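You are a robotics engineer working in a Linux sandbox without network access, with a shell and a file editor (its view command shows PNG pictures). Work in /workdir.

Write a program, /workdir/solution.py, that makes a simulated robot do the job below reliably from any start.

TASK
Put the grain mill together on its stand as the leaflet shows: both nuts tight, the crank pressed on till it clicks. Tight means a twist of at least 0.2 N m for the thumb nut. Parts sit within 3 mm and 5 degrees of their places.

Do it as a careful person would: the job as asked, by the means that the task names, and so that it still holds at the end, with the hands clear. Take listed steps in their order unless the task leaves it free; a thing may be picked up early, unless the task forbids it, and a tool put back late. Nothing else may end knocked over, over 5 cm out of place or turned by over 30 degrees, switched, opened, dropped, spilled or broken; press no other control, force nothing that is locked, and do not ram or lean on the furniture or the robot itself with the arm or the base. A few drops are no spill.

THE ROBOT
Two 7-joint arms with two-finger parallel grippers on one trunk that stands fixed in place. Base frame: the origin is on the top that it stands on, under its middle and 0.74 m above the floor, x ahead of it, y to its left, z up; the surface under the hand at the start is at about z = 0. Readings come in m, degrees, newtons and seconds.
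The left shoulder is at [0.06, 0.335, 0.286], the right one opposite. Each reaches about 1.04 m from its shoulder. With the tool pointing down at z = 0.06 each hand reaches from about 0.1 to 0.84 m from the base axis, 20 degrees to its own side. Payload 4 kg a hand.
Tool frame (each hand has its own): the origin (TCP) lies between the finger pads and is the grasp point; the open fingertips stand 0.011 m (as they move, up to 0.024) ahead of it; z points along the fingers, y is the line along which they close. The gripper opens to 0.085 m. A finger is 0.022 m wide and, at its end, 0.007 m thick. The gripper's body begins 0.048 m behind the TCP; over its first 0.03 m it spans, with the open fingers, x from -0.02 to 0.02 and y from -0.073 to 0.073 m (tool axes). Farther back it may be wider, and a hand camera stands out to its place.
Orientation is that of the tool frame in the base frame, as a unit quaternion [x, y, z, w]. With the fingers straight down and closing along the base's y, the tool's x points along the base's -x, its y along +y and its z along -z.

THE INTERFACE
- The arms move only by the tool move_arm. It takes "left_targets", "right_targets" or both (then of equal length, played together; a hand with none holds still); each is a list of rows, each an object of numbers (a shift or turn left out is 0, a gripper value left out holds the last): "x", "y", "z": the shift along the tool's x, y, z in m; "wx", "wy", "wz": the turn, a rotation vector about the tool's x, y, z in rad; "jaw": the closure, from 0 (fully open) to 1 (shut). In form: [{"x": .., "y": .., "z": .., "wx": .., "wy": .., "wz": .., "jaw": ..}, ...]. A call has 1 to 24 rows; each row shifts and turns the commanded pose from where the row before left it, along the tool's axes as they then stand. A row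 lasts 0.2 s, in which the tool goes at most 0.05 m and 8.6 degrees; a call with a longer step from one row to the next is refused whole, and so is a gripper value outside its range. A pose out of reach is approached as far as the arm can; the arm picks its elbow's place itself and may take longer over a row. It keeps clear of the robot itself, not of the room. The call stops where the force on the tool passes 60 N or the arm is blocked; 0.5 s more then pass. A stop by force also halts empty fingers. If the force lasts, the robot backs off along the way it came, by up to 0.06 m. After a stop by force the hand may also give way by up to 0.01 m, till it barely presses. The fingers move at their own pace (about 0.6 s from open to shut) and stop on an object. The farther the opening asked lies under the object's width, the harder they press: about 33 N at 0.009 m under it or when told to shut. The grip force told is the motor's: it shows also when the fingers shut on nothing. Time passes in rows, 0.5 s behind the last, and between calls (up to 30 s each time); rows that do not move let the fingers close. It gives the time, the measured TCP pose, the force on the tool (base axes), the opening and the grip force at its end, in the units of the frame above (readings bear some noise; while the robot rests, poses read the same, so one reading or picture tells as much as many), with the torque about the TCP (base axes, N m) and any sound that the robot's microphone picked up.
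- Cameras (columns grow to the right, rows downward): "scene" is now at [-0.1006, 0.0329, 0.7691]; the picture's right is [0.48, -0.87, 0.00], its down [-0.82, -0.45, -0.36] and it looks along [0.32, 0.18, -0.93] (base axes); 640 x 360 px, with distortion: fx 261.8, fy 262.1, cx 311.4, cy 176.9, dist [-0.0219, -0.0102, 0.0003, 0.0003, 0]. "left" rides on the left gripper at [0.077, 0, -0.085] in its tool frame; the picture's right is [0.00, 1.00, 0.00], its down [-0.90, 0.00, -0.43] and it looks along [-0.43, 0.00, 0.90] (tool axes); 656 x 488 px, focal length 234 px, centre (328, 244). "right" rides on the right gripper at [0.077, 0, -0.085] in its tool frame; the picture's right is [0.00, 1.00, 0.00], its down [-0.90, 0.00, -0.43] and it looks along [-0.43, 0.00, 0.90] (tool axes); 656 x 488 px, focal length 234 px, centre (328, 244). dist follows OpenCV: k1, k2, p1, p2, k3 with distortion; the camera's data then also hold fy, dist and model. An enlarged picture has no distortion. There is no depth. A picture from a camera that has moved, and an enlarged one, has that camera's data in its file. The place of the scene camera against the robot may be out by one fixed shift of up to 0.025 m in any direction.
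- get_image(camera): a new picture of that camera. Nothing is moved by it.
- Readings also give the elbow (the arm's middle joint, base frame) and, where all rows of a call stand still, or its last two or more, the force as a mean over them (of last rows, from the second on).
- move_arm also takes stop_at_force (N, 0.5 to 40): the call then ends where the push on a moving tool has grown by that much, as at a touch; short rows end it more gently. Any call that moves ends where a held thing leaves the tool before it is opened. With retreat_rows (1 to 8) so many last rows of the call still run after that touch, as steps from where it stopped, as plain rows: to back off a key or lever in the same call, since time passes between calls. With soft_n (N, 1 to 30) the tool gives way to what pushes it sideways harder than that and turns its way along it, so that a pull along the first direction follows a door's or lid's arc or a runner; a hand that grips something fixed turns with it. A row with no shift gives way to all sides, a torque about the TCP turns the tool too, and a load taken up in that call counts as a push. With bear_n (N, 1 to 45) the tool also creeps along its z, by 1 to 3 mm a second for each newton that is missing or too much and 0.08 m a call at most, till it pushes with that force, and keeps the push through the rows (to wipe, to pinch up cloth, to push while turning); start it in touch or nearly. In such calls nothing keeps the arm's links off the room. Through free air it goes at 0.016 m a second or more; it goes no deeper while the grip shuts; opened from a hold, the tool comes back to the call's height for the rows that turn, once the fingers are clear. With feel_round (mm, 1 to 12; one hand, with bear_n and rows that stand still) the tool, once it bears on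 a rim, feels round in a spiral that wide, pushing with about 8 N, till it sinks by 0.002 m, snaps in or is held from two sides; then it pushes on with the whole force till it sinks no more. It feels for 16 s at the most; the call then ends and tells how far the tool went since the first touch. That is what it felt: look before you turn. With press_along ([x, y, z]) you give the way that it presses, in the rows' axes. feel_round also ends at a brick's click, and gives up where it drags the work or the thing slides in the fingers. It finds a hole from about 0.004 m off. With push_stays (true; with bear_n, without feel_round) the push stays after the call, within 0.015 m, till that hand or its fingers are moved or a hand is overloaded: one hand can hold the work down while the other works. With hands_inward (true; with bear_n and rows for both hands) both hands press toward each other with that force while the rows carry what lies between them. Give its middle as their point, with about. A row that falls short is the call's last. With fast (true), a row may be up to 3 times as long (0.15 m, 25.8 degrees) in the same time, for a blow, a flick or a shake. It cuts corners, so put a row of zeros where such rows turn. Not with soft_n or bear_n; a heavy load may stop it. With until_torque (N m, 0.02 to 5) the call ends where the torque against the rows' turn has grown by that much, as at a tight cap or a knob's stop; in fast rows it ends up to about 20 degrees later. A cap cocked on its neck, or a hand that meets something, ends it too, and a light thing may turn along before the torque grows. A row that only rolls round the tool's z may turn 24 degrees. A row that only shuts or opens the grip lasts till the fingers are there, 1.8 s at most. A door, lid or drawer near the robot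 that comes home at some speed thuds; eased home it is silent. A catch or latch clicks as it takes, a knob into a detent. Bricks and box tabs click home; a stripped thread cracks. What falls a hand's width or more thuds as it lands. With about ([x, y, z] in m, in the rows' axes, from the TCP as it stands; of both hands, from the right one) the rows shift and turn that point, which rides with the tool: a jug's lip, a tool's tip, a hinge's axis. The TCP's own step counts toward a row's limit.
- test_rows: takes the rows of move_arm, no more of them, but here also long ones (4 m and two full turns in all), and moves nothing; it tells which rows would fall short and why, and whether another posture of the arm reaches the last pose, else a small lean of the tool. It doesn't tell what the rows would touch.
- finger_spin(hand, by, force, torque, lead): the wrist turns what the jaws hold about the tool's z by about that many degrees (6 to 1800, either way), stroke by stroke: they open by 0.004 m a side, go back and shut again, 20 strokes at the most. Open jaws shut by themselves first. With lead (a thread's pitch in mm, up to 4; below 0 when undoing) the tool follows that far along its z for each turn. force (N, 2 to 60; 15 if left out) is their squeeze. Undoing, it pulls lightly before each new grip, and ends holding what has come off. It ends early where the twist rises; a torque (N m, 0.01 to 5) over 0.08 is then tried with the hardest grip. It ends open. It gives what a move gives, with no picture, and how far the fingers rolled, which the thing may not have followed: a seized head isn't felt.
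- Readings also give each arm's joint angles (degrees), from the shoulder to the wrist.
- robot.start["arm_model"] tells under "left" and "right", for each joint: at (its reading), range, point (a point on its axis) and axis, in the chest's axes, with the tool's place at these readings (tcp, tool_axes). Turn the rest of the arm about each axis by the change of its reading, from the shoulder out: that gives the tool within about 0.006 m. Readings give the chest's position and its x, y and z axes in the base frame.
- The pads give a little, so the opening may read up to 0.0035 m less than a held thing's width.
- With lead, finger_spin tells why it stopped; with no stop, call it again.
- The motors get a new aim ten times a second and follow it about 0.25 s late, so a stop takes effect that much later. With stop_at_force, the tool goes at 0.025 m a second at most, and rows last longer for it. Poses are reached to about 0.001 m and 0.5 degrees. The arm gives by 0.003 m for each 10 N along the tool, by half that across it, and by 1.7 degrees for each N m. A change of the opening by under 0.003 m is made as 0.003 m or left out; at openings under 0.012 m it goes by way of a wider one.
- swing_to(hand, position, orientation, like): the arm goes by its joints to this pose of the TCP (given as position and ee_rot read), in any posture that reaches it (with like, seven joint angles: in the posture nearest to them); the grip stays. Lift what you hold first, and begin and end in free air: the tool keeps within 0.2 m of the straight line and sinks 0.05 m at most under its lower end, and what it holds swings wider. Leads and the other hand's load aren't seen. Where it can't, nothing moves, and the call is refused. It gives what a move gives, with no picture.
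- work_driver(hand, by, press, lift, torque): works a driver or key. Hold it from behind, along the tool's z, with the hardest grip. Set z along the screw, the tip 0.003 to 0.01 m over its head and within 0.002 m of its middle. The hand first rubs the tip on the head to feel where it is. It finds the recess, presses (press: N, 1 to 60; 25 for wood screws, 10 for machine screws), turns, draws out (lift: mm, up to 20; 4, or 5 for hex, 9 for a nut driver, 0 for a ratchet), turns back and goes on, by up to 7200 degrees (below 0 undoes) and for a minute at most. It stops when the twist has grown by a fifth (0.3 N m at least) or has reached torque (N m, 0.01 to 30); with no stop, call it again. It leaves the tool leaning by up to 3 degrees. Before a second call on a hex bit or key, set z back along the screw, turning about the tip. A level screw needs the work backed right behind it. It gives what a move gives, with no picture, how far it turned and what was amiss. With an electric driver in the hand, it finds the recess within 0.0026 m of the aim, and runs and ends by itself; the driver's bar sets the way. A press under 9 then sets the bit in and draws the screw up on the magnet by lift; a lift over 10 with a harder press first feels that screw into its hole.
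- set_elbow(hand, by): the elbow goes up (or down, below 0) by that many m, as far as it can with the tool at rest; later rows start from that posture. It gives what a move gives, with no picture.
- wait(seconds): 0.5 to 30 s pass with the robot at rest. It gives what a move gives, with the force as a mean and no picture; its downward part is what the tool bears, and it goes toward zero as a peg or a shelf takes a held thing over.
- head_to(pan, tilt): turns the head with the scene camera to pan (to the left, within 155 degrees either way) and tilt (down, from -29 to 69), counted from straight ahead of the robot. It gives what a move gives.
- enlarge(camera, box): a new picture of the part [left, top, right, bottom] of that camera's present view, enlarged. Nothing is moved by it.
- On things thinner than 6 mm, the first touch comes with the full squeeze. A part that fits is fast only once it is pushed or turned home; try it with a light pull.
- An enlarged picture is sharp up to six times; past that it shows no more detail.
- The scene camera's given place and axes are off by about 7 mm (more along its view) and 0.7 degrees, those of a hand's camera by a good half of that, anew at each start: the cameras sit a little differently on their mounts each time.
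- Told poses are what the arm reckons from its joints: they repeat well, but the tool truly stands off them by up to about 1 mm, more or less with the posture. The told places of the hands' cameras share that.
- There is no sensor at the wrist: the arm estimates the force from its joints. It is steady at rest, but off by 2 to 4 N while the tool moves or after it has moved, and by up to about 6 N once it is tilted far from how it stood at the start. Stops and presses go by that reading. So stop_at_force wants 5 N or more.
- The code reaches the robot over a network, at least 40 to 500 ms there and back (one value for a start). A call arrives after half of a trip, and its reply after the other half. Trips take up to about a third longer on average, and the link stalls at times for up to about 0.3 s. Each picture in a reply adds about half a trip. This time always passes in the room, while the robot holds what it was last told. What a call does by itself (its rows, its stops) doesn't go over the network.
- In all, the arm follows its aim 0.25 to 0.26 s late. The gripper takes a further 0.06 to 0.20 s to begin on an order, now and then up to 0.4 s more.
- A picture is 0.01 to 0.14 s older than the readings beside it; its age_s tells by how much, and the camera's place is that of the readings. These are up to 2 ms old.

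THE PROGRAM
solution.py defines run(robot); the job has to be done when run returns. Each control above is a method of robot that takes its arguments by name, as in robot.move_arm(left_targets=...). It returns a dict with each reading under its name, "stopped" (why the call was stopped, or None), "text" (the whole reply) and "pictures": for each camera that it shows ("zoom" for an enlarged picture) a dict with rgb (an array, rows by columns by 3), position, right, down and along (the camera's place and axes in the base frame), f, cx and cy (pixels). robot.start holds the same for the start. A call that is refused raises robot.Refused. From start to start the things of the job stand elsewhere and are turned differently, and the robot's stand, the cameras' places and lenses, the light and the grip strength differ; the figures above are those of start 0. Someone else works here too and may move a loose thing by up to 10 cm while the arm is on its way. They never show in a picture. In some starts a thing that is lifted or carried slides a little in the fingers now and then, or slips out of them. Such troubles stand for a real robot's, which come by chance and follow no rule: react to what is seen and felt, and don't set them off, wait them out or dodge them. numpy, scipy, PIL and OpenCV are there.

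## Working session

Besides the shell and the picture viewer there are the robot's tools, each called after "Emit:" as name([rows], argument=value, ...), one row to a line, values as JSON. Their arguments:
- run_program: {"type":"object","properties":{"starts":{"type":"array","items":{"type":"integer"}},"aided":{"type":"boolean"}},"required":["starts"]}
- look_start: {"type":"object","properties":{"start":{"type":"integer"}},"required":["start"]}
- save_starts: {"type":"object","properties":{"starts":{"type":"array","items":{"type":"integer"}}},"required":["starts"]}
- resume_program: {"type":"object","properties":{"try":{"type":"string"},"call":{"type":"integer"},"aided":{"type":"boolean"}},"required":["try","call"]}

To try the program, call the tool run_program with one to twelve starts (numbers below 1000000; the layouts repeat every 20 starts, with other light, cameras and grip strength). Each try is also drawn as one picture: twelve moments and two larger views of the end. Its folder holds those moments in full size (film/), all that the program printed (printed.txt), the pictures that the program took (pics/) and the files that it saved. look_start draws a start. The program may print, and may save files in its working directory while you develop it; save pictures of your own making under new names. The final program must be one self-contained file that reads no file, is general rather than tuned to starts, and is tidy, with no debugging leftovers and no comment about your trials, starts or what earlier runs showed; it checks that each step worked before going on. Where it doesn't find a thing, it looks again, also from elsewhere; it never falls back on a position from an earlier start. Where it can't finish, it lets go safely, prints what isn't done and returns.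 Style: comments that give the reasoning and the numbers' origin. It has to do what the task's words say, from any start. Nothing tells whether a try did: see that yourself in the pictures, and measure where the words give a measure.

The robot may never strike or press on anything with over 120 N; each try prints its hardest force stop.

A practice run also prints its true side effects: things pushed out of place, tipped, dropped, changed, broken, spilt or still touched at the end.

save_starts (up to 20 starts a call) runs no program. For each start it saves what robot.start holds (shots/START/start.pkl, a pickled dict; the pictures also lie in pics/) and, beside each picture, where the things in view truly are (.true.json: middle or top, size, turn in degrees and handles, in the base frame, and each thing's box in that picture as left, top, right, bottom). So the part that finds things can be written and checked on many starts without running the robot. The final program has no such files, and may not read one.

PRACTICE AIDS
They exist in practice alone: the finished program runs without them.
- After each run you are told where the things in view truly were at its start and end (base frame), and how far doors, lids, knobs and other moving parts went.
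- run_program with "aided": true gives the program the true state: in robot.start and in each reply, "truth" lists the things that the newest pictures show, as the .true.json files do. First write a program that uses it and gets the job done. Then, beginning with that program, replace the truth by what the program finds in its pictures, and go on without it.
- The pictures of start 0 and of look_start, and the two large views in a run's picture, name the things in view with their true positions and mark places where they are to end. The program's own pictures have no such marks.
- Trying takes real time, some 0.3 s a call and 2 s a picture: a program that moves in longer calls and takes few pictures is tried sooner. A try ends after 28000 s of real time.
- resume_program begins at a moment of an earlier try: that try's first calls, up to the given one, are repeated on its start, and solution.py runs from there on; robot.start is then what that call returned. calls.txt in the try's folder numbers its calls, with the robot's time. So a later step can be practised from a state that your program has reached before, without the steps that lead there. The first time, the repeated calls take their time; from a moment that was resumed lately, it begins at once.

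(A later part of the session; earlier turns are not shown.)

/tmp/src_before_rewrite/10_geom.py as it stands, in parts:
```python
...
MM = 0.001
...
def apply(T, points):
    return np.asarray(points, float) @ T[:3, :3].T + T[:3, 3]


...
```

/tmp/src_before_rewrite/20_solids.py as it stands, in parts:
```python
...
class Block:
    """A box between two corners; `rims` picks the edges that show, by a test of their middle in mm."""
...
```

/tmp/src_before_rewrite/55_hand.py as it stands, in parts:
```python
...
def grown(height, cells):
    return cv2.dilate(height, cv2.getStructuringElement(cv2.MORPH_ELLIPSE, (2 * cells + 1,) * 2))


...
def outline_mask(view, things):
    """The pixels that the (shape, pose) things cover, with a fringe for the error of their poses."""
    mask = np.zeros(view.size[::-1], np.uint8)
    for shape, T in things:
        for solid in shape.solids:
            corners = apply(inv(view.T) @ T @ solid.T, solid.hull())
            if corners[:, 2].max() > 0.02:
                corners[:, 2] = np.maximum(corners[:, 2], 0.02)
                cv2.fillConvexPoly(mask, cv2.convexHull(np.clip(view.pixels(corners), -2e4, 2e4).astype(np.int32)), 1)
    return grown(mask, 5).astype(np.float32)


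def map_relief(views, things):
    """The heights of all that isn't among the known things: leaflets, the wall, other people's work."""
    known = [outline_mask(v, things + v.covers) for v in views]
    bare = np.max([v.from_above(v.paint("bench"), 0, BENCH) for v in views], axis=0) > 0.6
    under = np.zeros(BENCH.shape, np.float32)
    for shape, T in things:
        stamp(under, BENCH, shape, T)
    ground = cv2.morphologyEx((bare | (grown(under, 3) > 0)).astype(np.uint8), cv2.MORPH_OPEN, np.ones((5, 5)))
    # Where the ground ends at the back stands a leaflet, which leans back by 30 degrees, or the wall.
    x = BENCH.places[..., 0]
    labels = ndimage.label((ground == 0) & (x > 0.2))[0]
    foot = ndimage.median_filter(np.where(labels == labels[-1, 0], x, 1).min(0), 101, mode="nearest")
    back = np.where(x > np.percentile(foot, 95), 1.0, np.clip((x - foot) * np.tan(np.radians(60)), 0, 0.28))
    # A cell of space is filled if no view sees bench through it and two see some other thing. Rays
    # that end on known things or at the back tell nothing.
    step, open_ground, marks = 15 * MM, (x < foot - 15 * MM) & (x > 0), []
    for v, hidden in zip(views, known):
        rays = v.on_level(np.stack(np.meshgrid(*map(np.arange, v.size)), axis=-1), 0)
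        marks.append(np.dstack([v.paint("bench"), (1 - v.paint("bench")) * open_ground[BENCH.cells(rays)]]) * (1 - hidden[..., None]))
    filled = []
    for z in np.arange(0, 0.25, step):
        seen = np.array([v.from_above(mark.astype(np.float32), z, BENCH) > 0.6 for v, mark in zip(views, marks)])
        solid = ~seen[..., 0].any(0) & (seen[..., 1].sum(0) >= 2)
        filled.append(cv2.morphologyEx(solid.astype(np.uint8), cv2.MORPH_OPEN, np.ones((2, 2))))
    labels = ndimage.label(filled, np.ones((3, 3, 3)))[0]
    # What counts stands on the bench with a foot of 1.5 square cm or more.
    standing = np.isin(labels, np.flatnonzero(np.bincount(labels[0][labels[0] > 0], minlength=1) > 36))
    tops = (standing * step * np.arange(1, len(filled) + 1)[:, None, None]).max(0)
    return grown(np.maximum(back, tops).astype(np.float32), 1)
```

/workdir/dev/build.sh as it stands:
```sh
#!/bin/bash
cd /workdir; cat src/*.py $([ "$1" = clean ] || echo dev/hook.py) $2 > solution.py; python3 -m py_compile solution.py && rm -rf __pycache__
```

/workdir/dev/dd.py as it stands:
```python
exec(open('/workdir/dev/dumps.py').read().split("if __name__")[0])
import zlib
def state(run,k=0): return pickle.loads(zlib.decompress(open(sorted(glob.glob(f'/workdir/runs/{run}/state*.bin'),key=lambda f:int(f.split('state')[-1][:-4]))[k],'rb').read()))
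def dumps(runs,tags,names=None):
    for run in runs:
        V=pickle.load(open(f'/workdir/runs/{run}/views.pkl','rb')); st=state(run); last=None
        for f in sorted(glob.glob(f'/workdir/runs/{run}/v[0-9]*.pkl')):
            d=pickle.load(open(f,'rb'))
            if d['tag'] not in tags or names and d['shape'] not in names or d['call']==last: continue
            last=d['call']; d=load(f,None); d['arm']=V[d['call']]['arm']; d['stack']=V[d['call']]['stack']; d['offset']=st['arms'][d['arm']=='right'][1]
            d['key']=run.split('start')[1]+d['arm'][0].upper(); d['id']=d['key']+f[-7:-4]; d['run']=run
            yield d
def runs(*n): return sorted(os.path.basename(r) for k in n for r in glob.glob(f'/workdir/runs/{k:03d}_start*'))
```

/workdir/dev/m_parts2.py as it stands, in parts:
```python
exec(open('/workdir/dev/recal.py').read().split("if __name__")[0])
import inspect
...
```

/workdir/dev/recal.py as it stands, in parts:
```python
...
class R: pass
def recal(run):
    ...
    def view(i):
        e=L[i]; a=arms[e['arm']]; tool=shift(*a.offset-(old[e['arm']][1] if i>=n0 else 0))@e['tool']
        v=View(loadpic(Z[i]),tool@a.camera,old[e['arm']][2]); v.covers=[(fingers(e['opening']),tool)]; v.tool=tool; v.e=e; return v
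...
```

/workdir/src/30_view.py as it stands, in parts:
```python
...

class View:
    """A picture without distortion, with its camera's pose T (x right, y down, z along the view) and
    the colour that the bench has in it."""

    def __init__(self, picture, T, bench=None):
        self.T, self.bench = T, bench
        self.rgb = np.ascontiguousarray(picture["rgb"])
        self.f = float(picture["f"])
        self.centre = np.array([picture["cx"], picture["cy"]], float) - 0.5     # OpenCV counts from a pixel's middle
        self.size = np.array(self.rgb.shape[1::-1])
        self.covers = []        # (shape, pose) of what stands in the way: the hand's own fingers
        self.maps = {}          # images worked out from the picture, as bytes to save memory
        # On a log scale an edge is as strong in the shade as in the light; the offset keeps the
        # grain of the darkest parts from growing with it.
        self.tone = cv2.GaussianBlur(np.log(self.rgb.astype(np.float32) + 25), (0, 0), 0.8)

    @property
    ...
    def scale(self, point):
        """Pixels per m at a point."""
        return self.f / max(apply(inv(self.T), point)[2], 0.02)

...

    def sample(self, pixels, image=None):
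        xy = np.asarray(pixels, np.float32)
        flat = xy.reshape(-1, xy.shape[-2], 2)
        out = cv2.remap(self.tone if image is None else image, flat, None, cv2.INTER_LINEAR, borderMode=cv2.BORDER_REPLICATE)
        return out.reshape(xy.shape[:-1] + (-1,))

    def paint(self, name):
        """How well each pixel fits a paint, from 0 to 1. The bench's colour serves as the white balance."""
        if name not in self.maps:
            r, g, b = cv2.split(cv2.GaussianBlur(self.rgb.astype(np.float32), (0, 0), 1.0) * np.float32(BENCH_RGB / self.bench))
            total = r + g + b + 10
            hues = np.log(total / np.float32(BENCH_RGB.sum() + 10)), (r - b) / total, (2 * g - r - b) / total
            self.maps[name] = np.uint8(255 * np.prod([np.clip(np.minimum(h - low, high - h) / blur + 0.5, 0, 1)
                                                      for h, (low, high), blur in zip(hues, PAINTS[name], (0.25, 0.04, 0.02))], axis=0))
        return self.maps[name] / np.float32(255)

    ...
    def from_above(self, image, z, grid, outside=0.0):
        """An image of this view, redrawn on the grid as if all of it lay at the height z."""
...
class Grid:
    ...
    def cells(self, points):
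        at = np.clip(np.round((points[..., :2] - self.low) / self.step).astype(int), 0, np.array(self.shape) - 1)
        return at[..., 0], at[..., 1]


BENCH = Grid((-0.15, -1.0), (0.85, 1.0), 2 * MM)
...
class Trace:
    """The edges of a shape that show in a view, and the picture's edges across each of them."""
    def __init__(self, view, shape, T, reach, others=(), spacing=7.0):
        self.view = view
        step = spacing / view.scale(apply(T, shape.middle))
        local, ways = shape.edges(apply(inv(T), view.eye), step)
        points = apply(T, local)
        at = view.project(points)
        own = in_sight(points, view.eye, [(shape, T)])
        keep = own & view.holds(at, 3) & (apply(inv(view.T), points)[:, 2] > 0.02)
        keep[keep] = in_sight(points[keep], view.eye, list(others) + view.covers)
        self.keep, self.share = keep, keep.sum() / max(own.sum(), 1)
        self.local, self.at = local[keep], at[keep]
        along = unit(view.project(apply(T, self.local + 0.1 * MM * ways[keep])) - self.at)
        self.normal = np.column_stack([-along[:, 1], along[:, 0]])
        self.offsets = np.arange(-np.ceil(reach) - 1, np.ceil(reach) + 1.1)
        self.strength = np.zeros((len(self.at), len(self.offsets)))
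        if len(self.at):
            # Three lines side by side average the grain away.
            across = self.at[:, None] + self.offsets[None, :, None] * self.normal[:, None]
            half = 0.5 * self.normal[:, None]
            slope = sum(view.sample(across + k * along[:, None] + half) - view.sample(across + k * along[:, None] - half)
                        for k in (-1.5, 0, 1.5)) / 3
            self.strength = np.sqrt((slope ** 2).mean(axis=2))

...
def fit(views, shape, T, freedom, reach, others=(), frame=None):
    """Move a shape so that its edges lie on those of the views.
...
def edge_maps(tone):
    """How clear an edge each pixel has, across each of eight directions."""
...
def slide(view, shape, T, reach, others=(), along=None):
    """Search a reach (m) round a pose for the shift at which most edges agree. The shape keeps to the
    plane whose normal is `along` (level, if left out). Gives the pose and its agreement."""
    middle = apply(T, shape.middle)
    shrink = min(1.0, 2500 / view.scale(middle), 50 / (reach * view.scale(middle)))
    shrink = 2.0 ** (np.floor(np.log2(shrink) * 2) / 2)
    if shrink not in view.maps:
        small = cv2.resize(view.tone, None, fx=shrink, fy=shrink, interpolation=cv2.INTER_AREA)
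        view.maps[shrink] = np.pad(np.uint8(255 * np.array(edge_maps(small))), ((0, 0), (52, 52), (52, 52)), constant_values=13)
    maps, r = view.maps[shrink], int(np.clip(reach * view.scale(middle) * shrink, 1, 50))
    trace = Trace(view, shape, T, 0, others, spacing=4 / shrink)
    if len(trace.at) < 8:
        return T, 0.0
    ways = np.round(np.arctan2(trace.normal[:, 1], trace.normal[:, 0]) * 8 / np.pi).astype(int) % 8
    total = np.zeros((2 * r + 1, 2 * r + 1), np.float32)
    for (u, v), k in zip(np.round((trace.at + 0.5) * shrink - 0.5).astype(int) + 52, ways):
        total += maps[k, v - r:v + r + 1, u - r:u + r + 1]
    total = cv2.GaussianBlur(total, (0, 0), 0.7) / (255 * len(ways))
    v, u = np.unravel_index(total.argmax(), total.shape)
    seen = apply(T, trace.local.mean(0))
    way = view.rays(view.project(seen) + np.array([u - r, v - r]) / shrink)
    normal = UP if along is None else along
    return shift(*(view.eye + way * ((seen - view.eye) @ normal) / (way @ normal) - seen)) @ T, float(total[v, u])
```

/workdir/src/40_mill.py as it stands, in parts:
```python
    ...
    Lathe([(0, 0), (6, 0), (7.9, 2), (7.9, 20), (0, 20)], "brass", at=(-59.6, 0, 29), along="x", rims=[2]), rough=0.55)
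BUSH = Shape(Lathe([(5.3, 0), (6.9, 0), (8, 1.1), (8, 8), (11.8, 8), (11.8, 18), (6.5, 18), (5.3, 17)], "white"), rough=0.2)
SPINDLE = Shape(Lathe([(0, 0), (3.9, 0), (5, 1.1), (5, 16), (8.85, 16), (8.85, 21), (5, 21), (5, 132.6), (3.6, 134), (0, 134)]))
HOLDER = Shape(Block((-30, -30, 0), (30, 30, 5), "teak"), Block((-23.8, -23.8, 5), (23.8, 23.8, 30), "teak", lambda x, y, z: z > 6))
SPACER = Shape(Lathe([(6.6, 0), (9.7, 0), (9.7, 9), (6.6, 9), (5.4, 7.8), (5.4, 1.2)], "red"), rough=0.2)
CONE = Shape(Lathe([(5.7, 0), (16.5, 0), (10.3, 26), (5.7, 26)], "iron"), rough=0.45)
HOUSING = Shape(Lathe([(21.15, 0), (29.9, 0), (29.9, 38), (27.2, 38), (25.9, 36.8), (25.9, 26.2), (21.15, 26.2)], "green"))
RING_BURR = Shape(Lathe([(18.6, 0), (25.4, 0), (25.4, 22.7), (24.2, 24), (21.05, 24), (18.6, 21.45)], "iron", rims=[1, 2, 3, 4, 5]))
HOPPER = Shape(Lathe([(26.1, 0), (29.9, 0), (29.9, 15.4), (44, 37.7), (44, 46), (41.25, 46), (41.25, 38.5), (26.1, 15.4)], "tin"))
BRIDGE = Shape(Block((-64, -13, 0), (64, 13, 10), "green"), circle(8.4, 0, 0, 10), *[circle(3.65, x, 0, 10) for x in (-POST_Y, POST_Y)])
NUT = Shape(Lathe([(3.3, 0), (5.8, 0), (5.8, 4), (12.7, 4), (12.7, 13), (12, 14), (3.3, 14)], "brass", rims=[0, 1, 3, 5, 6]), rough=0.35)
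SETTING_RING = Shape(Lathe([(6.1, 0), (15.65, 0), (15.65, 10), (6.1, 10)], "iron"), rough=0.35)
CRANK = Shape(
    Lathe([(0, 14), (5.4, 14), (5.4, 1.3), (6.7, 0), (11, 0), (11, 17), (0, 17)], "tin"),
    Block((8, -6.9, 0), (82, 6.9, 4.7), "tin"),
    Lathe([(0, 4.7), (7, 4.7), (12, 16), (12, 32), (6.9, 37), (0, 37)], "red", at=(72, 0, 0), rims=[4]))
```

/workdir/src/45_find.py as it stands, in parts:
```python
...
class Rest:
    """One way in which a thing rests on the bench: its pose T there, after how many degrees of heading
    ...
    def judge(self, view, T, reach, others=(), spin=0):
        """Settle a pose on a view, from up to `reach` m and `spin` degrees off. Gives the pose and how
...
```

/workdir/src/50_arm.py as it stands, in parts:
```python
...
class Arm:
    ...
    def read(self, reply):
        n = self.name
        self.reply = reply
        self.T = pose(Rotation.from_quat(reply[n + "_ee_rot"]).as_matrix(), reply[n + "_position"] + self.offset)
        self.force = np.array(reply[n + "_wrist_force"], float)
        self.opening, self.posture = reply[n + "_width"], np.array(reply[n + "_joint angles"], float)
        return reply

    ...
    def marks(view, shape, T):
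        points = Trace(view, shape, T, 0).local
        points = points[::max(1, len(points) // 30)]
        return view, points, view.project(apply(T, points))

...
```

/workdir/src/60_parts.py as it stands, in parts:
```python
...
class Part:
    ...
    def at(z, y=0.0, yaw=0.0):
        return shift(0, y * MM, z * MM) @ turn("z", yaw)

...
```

View /tmp/m.png

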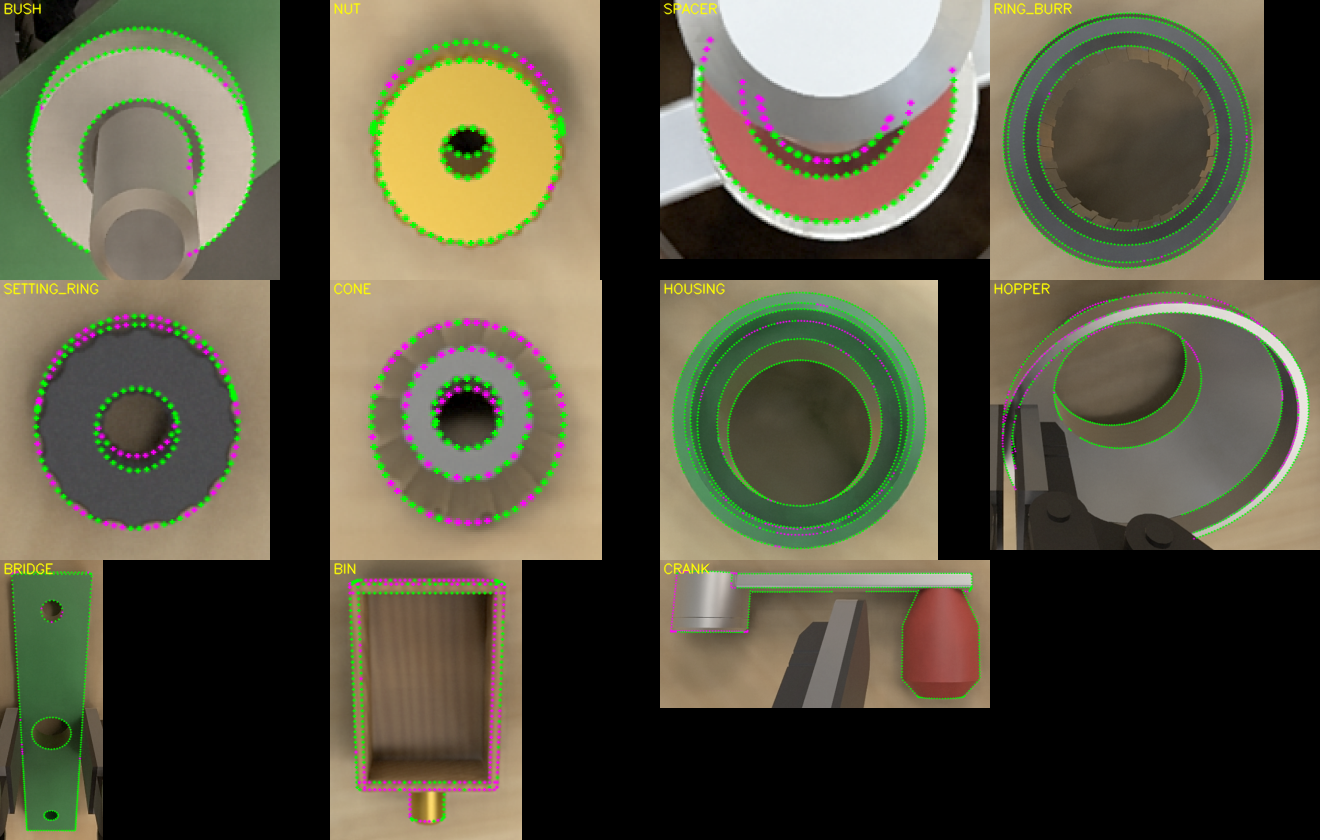

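```bash
cd /workdir; python3 - <<'E'
import sys; sys.path.insert(0,'/workdir/dev'); from ed import ed
ed('40_mill.py',
"(8, 8), (11.8, 8), (11.8, 18), (6.5, 18), (5.3, 17)]","(8, 7.6), (12.05, 7.6), (12.05, 17.2), (6.6, 17.2), (5.3, 16.1)]",
"[(6.6, 0), (9.7, 0), (9.7, 9), (6.6, 9), (5.4, 7.8), (5.4, 1.2)]","[(6.65, 0), (9.95, 0), (9.95, 8.8), (6.65, 8.8), (5.4, 7.7), (5.4, 1.1)]",
"[(5.7, 0), (16.5, 0), (10.3, 26), (5.7, 26)]","[(5.7, 0), (17, 0), (10.4, 26), (5.7, 26)]",
"[(21.15, 0), (29.9, 0), (29.9, 38), (27.2, 38), (25.9, 36.8), (25.9, 26.2), (21.15, 26.2)]","[(20.95, 0), (29.9, 0), (29.9, 38), (27.15, 38), (25.9, 36.8), (25.9, 26), (20.95, 26)]",
"(25.4, 22.7), (24.2, 24), (21.05, 24), (18.6, 21.45)]","(25.4, 22.6), (24.2, 24), (21, 24), (18.6, 21.2)]",
"[(26.1, 0), (29.9, 0), (29.9, 15.4), (44, 37.7), (44, 46), (41.25, 46), (41.25, 38.5), (26.1, 15.4)]","[(26, 0), (29.7, 0), (29.7, 15), (44, 37.3), (44, 45.2), (41.2, 45.2), (41.2, 37.2), (26, 15)]",
"(5.8, 4), (12.7, 4), (12.7, 13)","(5.8, 4.5), (12.8, 4.5), (12.8, 13)",
"[(6.1, 0), (15.65, 0), (15.65, 10), (6.1, 10)]","[(6.4, 0), (15.85, 0), (15.85, 9.7), (6.4, 9.7)]",
"Block((8, -6.9, 0), (82, 6.9, 4.7), \"tin\")","Block((8, -6.9, 0.2), (81.4, 6.9, 4.6), \"tin\")",
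"(11, 17), (0, 17)]","(11, 17.5), (0, 17.5)]")
E
grep -n -i "slipped\|askew" runs/01[3-7]*/dev.txt runs/01[0-3]*/printed.txt 2>/dev/null | cut -c1-170; for r in 014_start1 016_start5; do grep -B7 -A4 "slipped" runs/$r/dev.txt | grep -v "fit in_hand" | cut -c1-150; done | head -70
```

```text
runs/013_start0/dev.txt:53:[221   537] MISHAP in take the cone burr slipped out
runs/013_start0/dev.txt:60:[246   613] MISHAP in take the cone burr slipped out
runs/013_start0/dev.txt:72:[296   711] MISHAP in take the cone burr slipped out
runs/014_start1/dev.txt:99:[279   633] MISHAP in take the burr housing slipped out
runs/016_start5/dev.txt:70:[191   474] MISHAP in take the spacer slipped out
runs/016_start5/dev.txt:158:[385   842] MISHAP in take the bridge slipped out
runs/016_start5/dev.txt:181:[443   956] MISHAP in screw_on the left thumb nut slipped out
[254   582] MISHAP in take the burr housing wasn't where it had been seen
[254   582]  route right tilt 45 pick 1.0 place 2.5 
[260   599]    judge [-1.5  0.4 -0.6] [0. 0. 0.] 0.69 v032
[263   602]    judge [0.3 0.9 0.3] [0. 0. 0.] 0.60 v033
[270   613]    stop: stopped in row 8 (right hand): the held thing left the tool; the commanded  | F [ 0.  -0.4 -0.3] z 296.0 {'heard': 'thud'}
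[270   613]  search burr housing
[279   633]  identify burr housing (array([225.8, 320.8,  19. ]), 0)
[279   633] MISHAP in take the burr housing slipped out
[279   633]  route right tilt 45 pick 0.9 place 2.5 
[285   650]    judge [-1.6  0.7 -0.9] [0. 0. 0.] 0.25 v034
[285   650]  search burr housing
[294   696]  identify burr housing False
[165   415] == spacer
[165   415]  route right tilt 45 pick 0.9 place 2.4 
[171   433]    judge [-1.4 -1.1  0.1] [0. 0. 0.] 0.59 v024  err [-1.4  0.1 -0.4] lean 0.0 true 0 yaw -137
[174   437]    judge [ 1.1 -0.3  0.3] [0. 0. 0.] 0.64 v025  err [-0.3 -0.2 -0.1] lean 0.0 true 0 yaw -137
[181   445]    stop: stopped in row 6 (right hand): the held thing left the tool; the commanded  | F [ 0.3  0.5 -0.8] z 204.5 {'heard': 'thud', 'truth
[181   445]  search spacer
[191   474]  identify spacer (array([127.7, 112.6,   4.5]), 0)
[191   474] MISHAP in take the spacer slipped out
[191   474]  route right tilt 45 pick 0.9 place 2.4 
[192   490]    REFUSED swing_to it found no way there; nothing moved {'position': [0.116, 0.115, 0.286], 'like': [108.101, 32.33, 0.0, 83.373, 38.597,
[193   494]    REFUSED swing_to it found no way there; nothing moved {'position': [0.116, 0.115, 0.286], 'like': [108.101, 32.33, 0.0, 83.373, 38.597,
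[194   496]    REFUSED swing_to it found no way there; nothing moved {'position': [0.116, 0.115, 0.286], 'like': [108.101, 32.33, 0.0, 83.373, 38.597,
--
[362   781] == bridge
[362   781]  route left tilt 0 pick 1.8 place 1.3 
[368   798]    judge [ 0.2  0.5 -0.2] [0.  0.  0.1] 0.77 v063  err [ 0.5  0.8 -0.2] lean 0.0 true 0 yaw -121
[371   802]    judge [ 0.2 -0.3  0.2] [0. 0. 0.] 0.74 v064  err [ 0.7  0.5 -0.1] lean 0.0 true 0 yaw -121
[376   808]    stop: stopped in row 5 (left hand): the held thing left the tool; the commanded p | F [-0.8 -0.2 -1.8] z 50.0 {'truth': [{'name': 'flou
[376   808]  search bridge
[385   842]  identify bridge (array([404.5, 364.6,   4.9]), 0)
[385   842] MISHAP in take the bridge slipped out
[385   842]  route left tilt 0 pick 1.7 place 1.3 
[390   853]    judge [-0.5 -0.1 -0.2] [ 0.   0.  -0.1] 0.76 v065  err [ 1.   0.5 -0.3] lean 0.0 true 0 yaw -122
[393   857]    judge [ 0.2 -0.  -0. ] [0. 0. 0.] 0.74 v066  err [ 1.2  0.5 -0.3] lean 0.0 true 0 yaw -122
[400   866]  taken, opening 25.8
--
[424   911]    judge [-3.6 -1.  -0. ] [0. 0. 0.] 0.62 v073  err [-2.5 -0.3 -0. ] lean 0.0 true 0 yaw -56
[427   915]    judge [1.7 0.9 0. ] [0. 0. 0.] 0.33 v074  err [-0.8  0.6  0. ] lean 0.0 true 0 yaw -56
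[433   923]  taken, opening 25.5
[434   925]    stop: stopped (right hand): the held thing left the tool; the commanded pose is n | F [ 4.1  0.1 -0.5] z 295.5 {'heard': 'thud', 'truth
[434   925]    no swing right [379.5 102.1 291.1]
[434   925]  search left thumb nut
[443   956]  identify left thumb nut (array([488.5,  84.7,   7. ]), 0)
[443   956] MISHAP in screw_on the left thumb nut slipped out
[443   956] MISHAP in route no hand has room to take the left thumb nut
[443   956] MISHAP in route no hand has room to take the left thumb nut
[443   956] MISHAP in route no hand has room to take the left thumb nut
[443   956] MISHAP in route no hand has room to take the left thumb nut
```

```bash
cd /workdir; cat dev/t_find.py | head -50; cat dev/t_way.py | head -40; cat dev/resume.sh; ls shots | head -30 | tr '\n' ' '
```

```text
exec(open('/workdir/dev/data.py').read()); exec(open('dev/kinds.py').read())
for s in map(int,sys.argv[1:]):
    t0=time.time(); V=views(s)
    f=KS.find(V,np.array([0.35,0]),count=3); S=f[0][1]
    line=f'{s}: stand {S[0,3]:.3f},{S[1,3]:.3f},{heading(S[:,0]):.1f} {[round(x[0],2) for x in f][:2]}'
    TR=truth(s); taken=[(S[:3,3],0.055),(apply(S,[-0.06,0,0]),0.055)]
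    for n,k in K.items():
        f=k.find(V,S[:3,3],[(STAND,S)],taken); tt=[true_pose(t) for t in TR if t['name']==n] or [shift(*t['centre'][:2]) for t in TR if t['name']=='spindle']
        good=lambda T: any(apart(T,t)[0]<0.016 and (n not in('flour bin','crank') or apart(T,t)[1]<10) for t in tt)
        g=[sc for sc,T in f if good(T)]; b=[sc for sc,T in f if not good(T)]
        N=2 if n in('bush','thumb nut') else 1
        taken+=[(apply(T,k.shape.middle),k.shape.size[:2].min()/2) for sc,T in f[:N] if sc>0.4]
        line+=f" | {n[:4]} {'!!' if len(g)<N or b and min(g)<max(b) else ''}{100*min(g) if g else 0:.0f}/{100*max(b) if b else 0:.0f}"
    print(line,f'{time.time()-t0:.0f}s',flush=True)
exec(open('/workdir/dev/t_plan.py').read().split("if __name__")[0])
for s in map(int,sys.argv[1:]):
    B=world(s); line=f'{s}:'; t0=time.time()
    for p in B.parts:
        seat=B.stand@p.seat; line+=f" {p.name.split()[-1][:4]}="
        for k in range(4):
            try: pl,rest=B.route(p,p.rests[0].alike(seat@shift(x=HALF_IN if p.name=='flour bin' else 0)))
            except Mishap: line+='NONE'; break
            a=pl.arm; a.grasp=Grasp(p,pl); a.aim=shift(z=0.02)@pl.picks[0].T; a.posture=a.chain.follow(pl.picks[0].posture[None],a.aim[None])[0][0]; T=p.T; p.T=None
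            W=B.ways(a,pl.places[0].T)
            if W:
                q=a.posture[None]; room=90
                for P in W[0]: q,l=a.chain.follow(q,P[None]); room=min(room,l[0])
                z=[(P@a.grasp.T)[2,3]*1000 for P in W[0]]
            line+=f"{a.name[0]}{attitude(pl.hold.T)[1]:.0f}"+(f"/n{len(z)}/z{np.mean(z):.0f}/r{room:.0f}" if W else '/NOWAY')
            if rest is None: break
            line+='>'; p.T,p.rest=pl.places[0].T@inv(pl.grip),rest
        p.T=seat
    print(line,f'{time.time()-t0:.0f}s',flush=True)
#!/bin/bash
# resume.sh RUN CALL [extra]
cd /workdir; dev/build.sh dev $3
echo "_RESUME = pickle.loads(zlib.decompress(base64.b64decode('$(base64 -w0 runs/$1/state$2.bin)')))" >> solution.py
0 1 10 11 12 13 14 15 16 17 18 19 2 3 4 5 6 7 8 9 
```

```bash
cd /workdir; python3 - <<'E'
import sys; sys.path.insert(0,'/workdir/dev'); from ed import ed
ed('30_view.py',
"""        self.maps = {}          # images worked out from the picture, as bytes to save memory
        # On a log scale an edge is as strong in the shade as in the light; the offset keeps the
        # grain of the darkest parts from growing with it.
        self.tone = cv2.GaussianBlur(np.log(self.rgb.astype(np.float32) + 25), (0, 0), 0.8)
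""","""        self.paints = {}
        # On a log scale an edge is as strong in the shade as in the light; the offset keeps the
        # grain of the darkest parts from growing with it.
        self.tone = np.uint16(cv2.GaussianBlur(np.log(self.rgb.astype(np.float32) + 25), (0, 0), 0.8) / TONE_STEP)
""",
"class View:","TONE_STEP = np.float32(1e-4)      # images are kept as whole numbers to save memory\n\n\nclass View:",
("    def sample(self, pixels, image=None):","    def paint("),'''    @staticmethod
    def sample(pixels, image):
        xy = np.asarray(pixels, np.float32)
        out = cv2.remap(image, xy.reshape(-1, xy.shape[-2], 2), None, cv2.INTER_LINEAR, borderMode=cv2.BORDER_REPLICATE)
        return out.reshape(xy.shape[:-1] + (-1,)).astype(np.float32)

''',
"if name not in self.maps:","if name not in self.paints:",
"""self.maps[name] = np.uint8(255 * np.prod([np.clip(np.minimum(h - low, high - h) / blur + 0.5, 0, 1)
                                                      for h""","""self.paints[name] = np.uint8(255 * np.prod([np.clip(np.minimum(h - low, high - h) / blur + 0.5, 0, 1)
                                                        for h""",
"return self.maps[name] / np","return self.paints[name] / np",
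("            slope = sum(","            self.strength = np.sqrt"),"""            slope = sum(side * view.sample(across + k * along[:, None] + side * half, view.tone)
                        for k in (-1.5, 0, 1.5) for side in (-1, 1)) * TONE_STEP / 3
""",
("    shrink = min(1.0, 2500","    seen = apply(T, trace.local"),'''    # A search needs no more than 2.5 pixels to the mm, nor more than 50 pixels each way.
    shrink = min(1.0, 2500 / view.scale(middle), 50 / (reach * view.scale(middle)))
    r = max(1, int(reach * view.scale(middle) * shrink))
    trace = Trace(view, shape, T, 0, others, spacing=4 / shrink)
    if len(trace.at) < 8:
        return T, 0.0
    low = np.maximum(trace.at.min(0) - (r + 2) / shrink, 0).astype(int)
    high = (trace.at.max(0) + (r + 3) / shrink).astype(int)
    small = cv2.resize(view.tone[low[1]:high[1], low[0]:high[0]] * TONE_STEP, None, fx=shrink, fy=shrink, interpolation=cv2.INTER_AREA)
    maps = np.pad(edge_maps(small), ((0, 0), (r + 1, r + 1), (r + 1, r + 1)), constant_values=0.05)
    ways = np.round(np.arctan2(trace.normal[:, 1], trace.normal[:, 0]) * 8 / np.pi).astype(int) % 8
    total = np.zeros((2 * r + 1, 2 * r + 1), np.float32)
    for (u, v), k in zip(np.round((trace.at - low + 0.5) * shrink + 0.5).astype(int), ways):
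        total += maps[k, v:v + 2 * r + 1, u:u + 2 * r + 1]
    total = cv2.GaussianBlur(total, (0, 0), 0.7) / len(ways)
    v, u = np.unravel_index(total.argmax(), total.shape)
''')
ed('55_hand.py',"""        marks.append(np.dstack([v.paint("bench"), (1 - v.paint("bench")) * open_ground[BENCH.cells(rays)]]) * (1 - hidden[..., None]))""",
"""        marks.append(np.uint8(255 * np.dstack([v.paint("bench"), (1 - v.paint("bench")) * open_ground[BENCH.cells(rays)]]) * (1 - hidden[..., None])))""",
"v.from_above(mark.astype(np.float32), z, BENCH) > 0.6 for v, mark in zip(views, marks)])","v.from_above(mark, z, BENCH) > 0.6 * 255 for v, mark in zip(views, marks)])",
"return grown(mask, 5).astype(np.float32)","return grown(mask, 5)",
"""np.max([v.from_above(v.paint("bench"), 0, BENCH) for v in views], axis=0) > 0.6""","""np.any([v.from_above(v.paint("bench"), 0, BENCH) > 0.6 for v in views], axis=0)""")
E
cat > dev/t_insp.py <<'E'
exec(open('/workdir/dev/recal.py').read().split("if __name__")[0])
C={run:recal(run) for run in runs(17)}
from collections import defaultdict
out=defaultdict(list)
for d in dumps(runs(17),('inspect','judge')):
    v=C[d['run']][2](d['call']); sh=d['shape']
    if d['tag']=='inspect':
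        T,a=fit([v],sh,d['T0'],d['freedom'],4*MM,d['others'])
        out['I',d['name']].append(f"{(T-d['T0'])[2,3]/MM:.1f}/{a*100:.0f}")
    else:
        T,a=Rest(sh,period=360 if d['name'] in('BIN','CRANK','BRIDGE',None) else 0).judge(v,d['T0'],d['reach'],d['others'],2)
        out['J',d['name']].append(f"{a*100:.0f}")
for k in sorted(out,key=str): print(*k,*out[k])
E
export OMP_NUM_THREADS=1; time python3 dev/t_insp.py
```

```text
I BRIDGE 0.2/86 0.2/86 0.4/90 -0.1/87
I BUSH 1.8/67 1.4/82 0.9/76 0.6/79 2.7/69 0.4/89 1.4/77 0.3/86
I CONE 1.6/43 3.8/49 0.7/36 1.0/44
I CRANK 1.1/81 0.9/83 1.3/82 0.1/83 2.4/85 0.4/86 1.1/82 0.4/86
I HOPPER 0.4/69 0.0/75 0.2/78 -0.4/83
I HOUSING -0.0/75 -0.1/77 -0.3/68 -0.1/73
I NUT 0.2/65 1.5/58 -0.1/60 2.2/62 1.0/78 1.6/54 2.3/62 2.6/62
I RING_BURR 0.0/78 2.2/28 0.0/72 -0.4/78
I SETTING_RING 0.3/44 0.2/50 1.3/46 0.6/49
I SPACER -0.4/67 -0.2/97 -0.1/73 0.2/86
I SPINDLE 0.6/65 0.3/60 0.9/64 0.7/71
J BIN 41 37 33 33 36 40 50 37
J BRIDGE 77 78 80 75 85 75 82 82
J BUSH 74 48 75 46 75 52 74 53 74 56 77 59 78 57 79 62
J CONE 40 36 39 36 34 28 41 37
J CRANK 66 50 66 60 70 63 67 58 68 63 70 64 70 61 67 61 69 60 71 58 58 44 63 56 66 51 73 51 67 56 65 0 77 57 66 52
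J HOPPER 66 42 70 38 65 47 65 45 66 40 69 40 66 38 72 54 64 48 71 53
J HOUSING 74 71 72 72 71 70 68 69 67 55 74 72
J NUT 72 76 57 51 65 65 66 74 68 72 65 70 64 57 64 75
J RING_BURR 82 60 76 75 79 48 85 74
J SETTING_RING 51 41 52 43 50 45 53 42
J SPACER 83 74 85 80 80 73 83 75
J None 63 60 59 59 63 52 72 61
real	0m17.739s
user	0m17.537s
sys	0m0.196s
```

```bash
cd /workdir; grep -h "bin pushed\|^[0-9][0-9] \|stopped" runs/017_start[135]/printed.txt | cut -c1-190 | head -60; grep -A32 "== crank" runs/017_start1/dev.txt | grep -c . ; for s in 1 3 5; do sed -n '/== crank/,$p' runs/017_start$s/dev.txt | grep "lowered\|pressed" | tail -6 | cut -c1-120; done; grep -n "finger_spin" runs/017_start0/calls.txt | cut -c1-200
```

```text
bin pushed to [ 0.2  0.4 -0.2]
0.1722013655097597 {'stopped': None, 'fingers rolled': 940.0, 'strokes': 6}
0.16980121753903407 {'stopped': None, 'fingers rolled': 900.0, 'strokes': 6}
0.1689013319871109 {'stopped': 'the twist at the wrist rose to the torque asked for', 'fingers rolled': 373.0, 'strokes': 6}
0.17140176854750638 {'stopped': None, 'fingers rolled': 940.0, 'strokes': 6}
0.17040033399683907 {'stopped': None, 'fingers rolled': 720.0, 'strokes': 5}
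0.16920068278257525 {'stopped': 'the twist at the wrist rose to the torque asked for', 'fingers rolled': 379.0, 'strokes': 8}
15 None [ 0.2 -0.1  0.4]
30 snap [ 0.2 -0.2 -0.5]
45 None [ 0.5 -0.3 -0.6]
bin pushed to [-0.6  0.2 -0.3]
0.17050001322784336 {'stopped': None, 'fingers rolled': 910.0, 'strokes': 6}
0.16730638277741072 {'stopped': None, 'fingers rolled': 900.0, 'strokes': 6}
0.1660991079097886 {'stopped': 'the twist at the wrist rose to the torque asked for', 'fingers rolled': 424.0, 'strokes': 6}
0.17009953738251352 {'stopped': None, 'fingers rolled': 940.0, 'strokes': 6}
0.16670068926085502 {'stopped': None, 'fingers rolled': 720.0, 'strokes': 5}
0.16380412893731267 {'stopped': 'it turns too hard, or the strokes slip, at about 0.29 N m', 'fingers rolled': 266.0, 'strokes': 6}
15 None [ 0.4 -0.2  3. ]
30 snap [ 1.  -0.2  1.2]
45 None [ 1.4 -0.4  1.1]
bin pushed to [0.2 0.1 1.2]
0.16873240417137597 {'stopped': None, 'fingers rolled': 740.0, 'strokes': 7}
0.16861849304080861 {'stopped': None, 'fingers rolled': 720.0, 'strokes': 5}
0.17590867263078033 {'stopped': 'the grip shut on nothing', 'fingers rolled': 604.0, 'strokes': 5}
0.17120305366632535 {'stopped': None, 'fingers rolled': 940.0, 'strokes': 6}
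0.17030001091904737 {'stopped': None, 'fingers rolled': 720.0, 'strokes': 5}
0.16910142458318436 {'stopped': 'the twist at the wrist rose to the torque asked for', 'fingers rolled': 502.0, 'strokes': 5}
15 None [ 1.  -0.3  0.7]
30 snap [ 1.6  0.3 -0.4]
45 None [ 1.8  0.1 -0.5]
33
[876 1779]  pressed () {'force': 12} [-3.3 -3.  13.7] F [-0.4 -2.2 11.8] None
[884 1788]  lowered to [ 0.  -0.9  1.5]
[885 1790]  pressed () {'force': 12} [ 0.9 -1.3  1.4] F [-1.4 -2.6 11.8] None
[893 1801]  pressed (15,) {} [380.4  50.4 229.6] F [-0.8 -1.4 16.1] None
[894 1803]  pressed (30,) {} [380.4  50.3 228.7] F [-3.3  1.8 29.3] snap
[895 1805]  pressed (45,) {} [380.7  50.2 228.6] F [-6.3  4.4 44.8] None
[569 1372]  pressed (6,) {} [ 241.  -154.9   32.5] F [ 1.7 -2.1  7.4] None
[599 1421]  lowered to [-0.3  0.5  3.1]
[600 1423]  pressed () {'force': 12} [-0.2 -0.5  3. ] F [ 0.7  1.4 12.3] None
[608 1434]  pressed (15,) {} [379.5  50.3 232.2] F [ 0.3  1.3 15.7] None
[609 1436]  pressed (30,) {} [380.1  50.3 230.4] F [-1.5  3.4 31.6] snap
[610 1438]  pressed (45,) {} [380.5  50.1 230.3] F [-4.4  6.  44.9] None
[707 1624]  pressed () {'force': 12} [-4.5 -2.9 13.9] F [-1.9 -0.1 11.9] None
[715 1633]  lowered to [ 0.2 -0.9  1.5]
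[716 1635]  pressed () {'force': 12} [ 0.3 -1.3  1.3] F [-1.4  1.5 13. ] None
[724 1646]  pressed (15,) {} [380.4  50.8 230. ] F [-2.   2.2 14.7] None
[725 1648]  pressed (30,) {} [381.   51.4 228.9] F [-3.7  5.  31.2] snap
[726 1650]  pressed (45,) {} [381.2  51.2 228.8] F [-5.3  7.5 46. ] None
510:510 1139.7 s finger_spin
511:511 1211.2 s finger_spin
512:512 1264.5 s finger_spin
547:547 1372.9 s finger_spin
548:548 1439.3 s finger_spin
549:549 1483.1 s finger_spin
```

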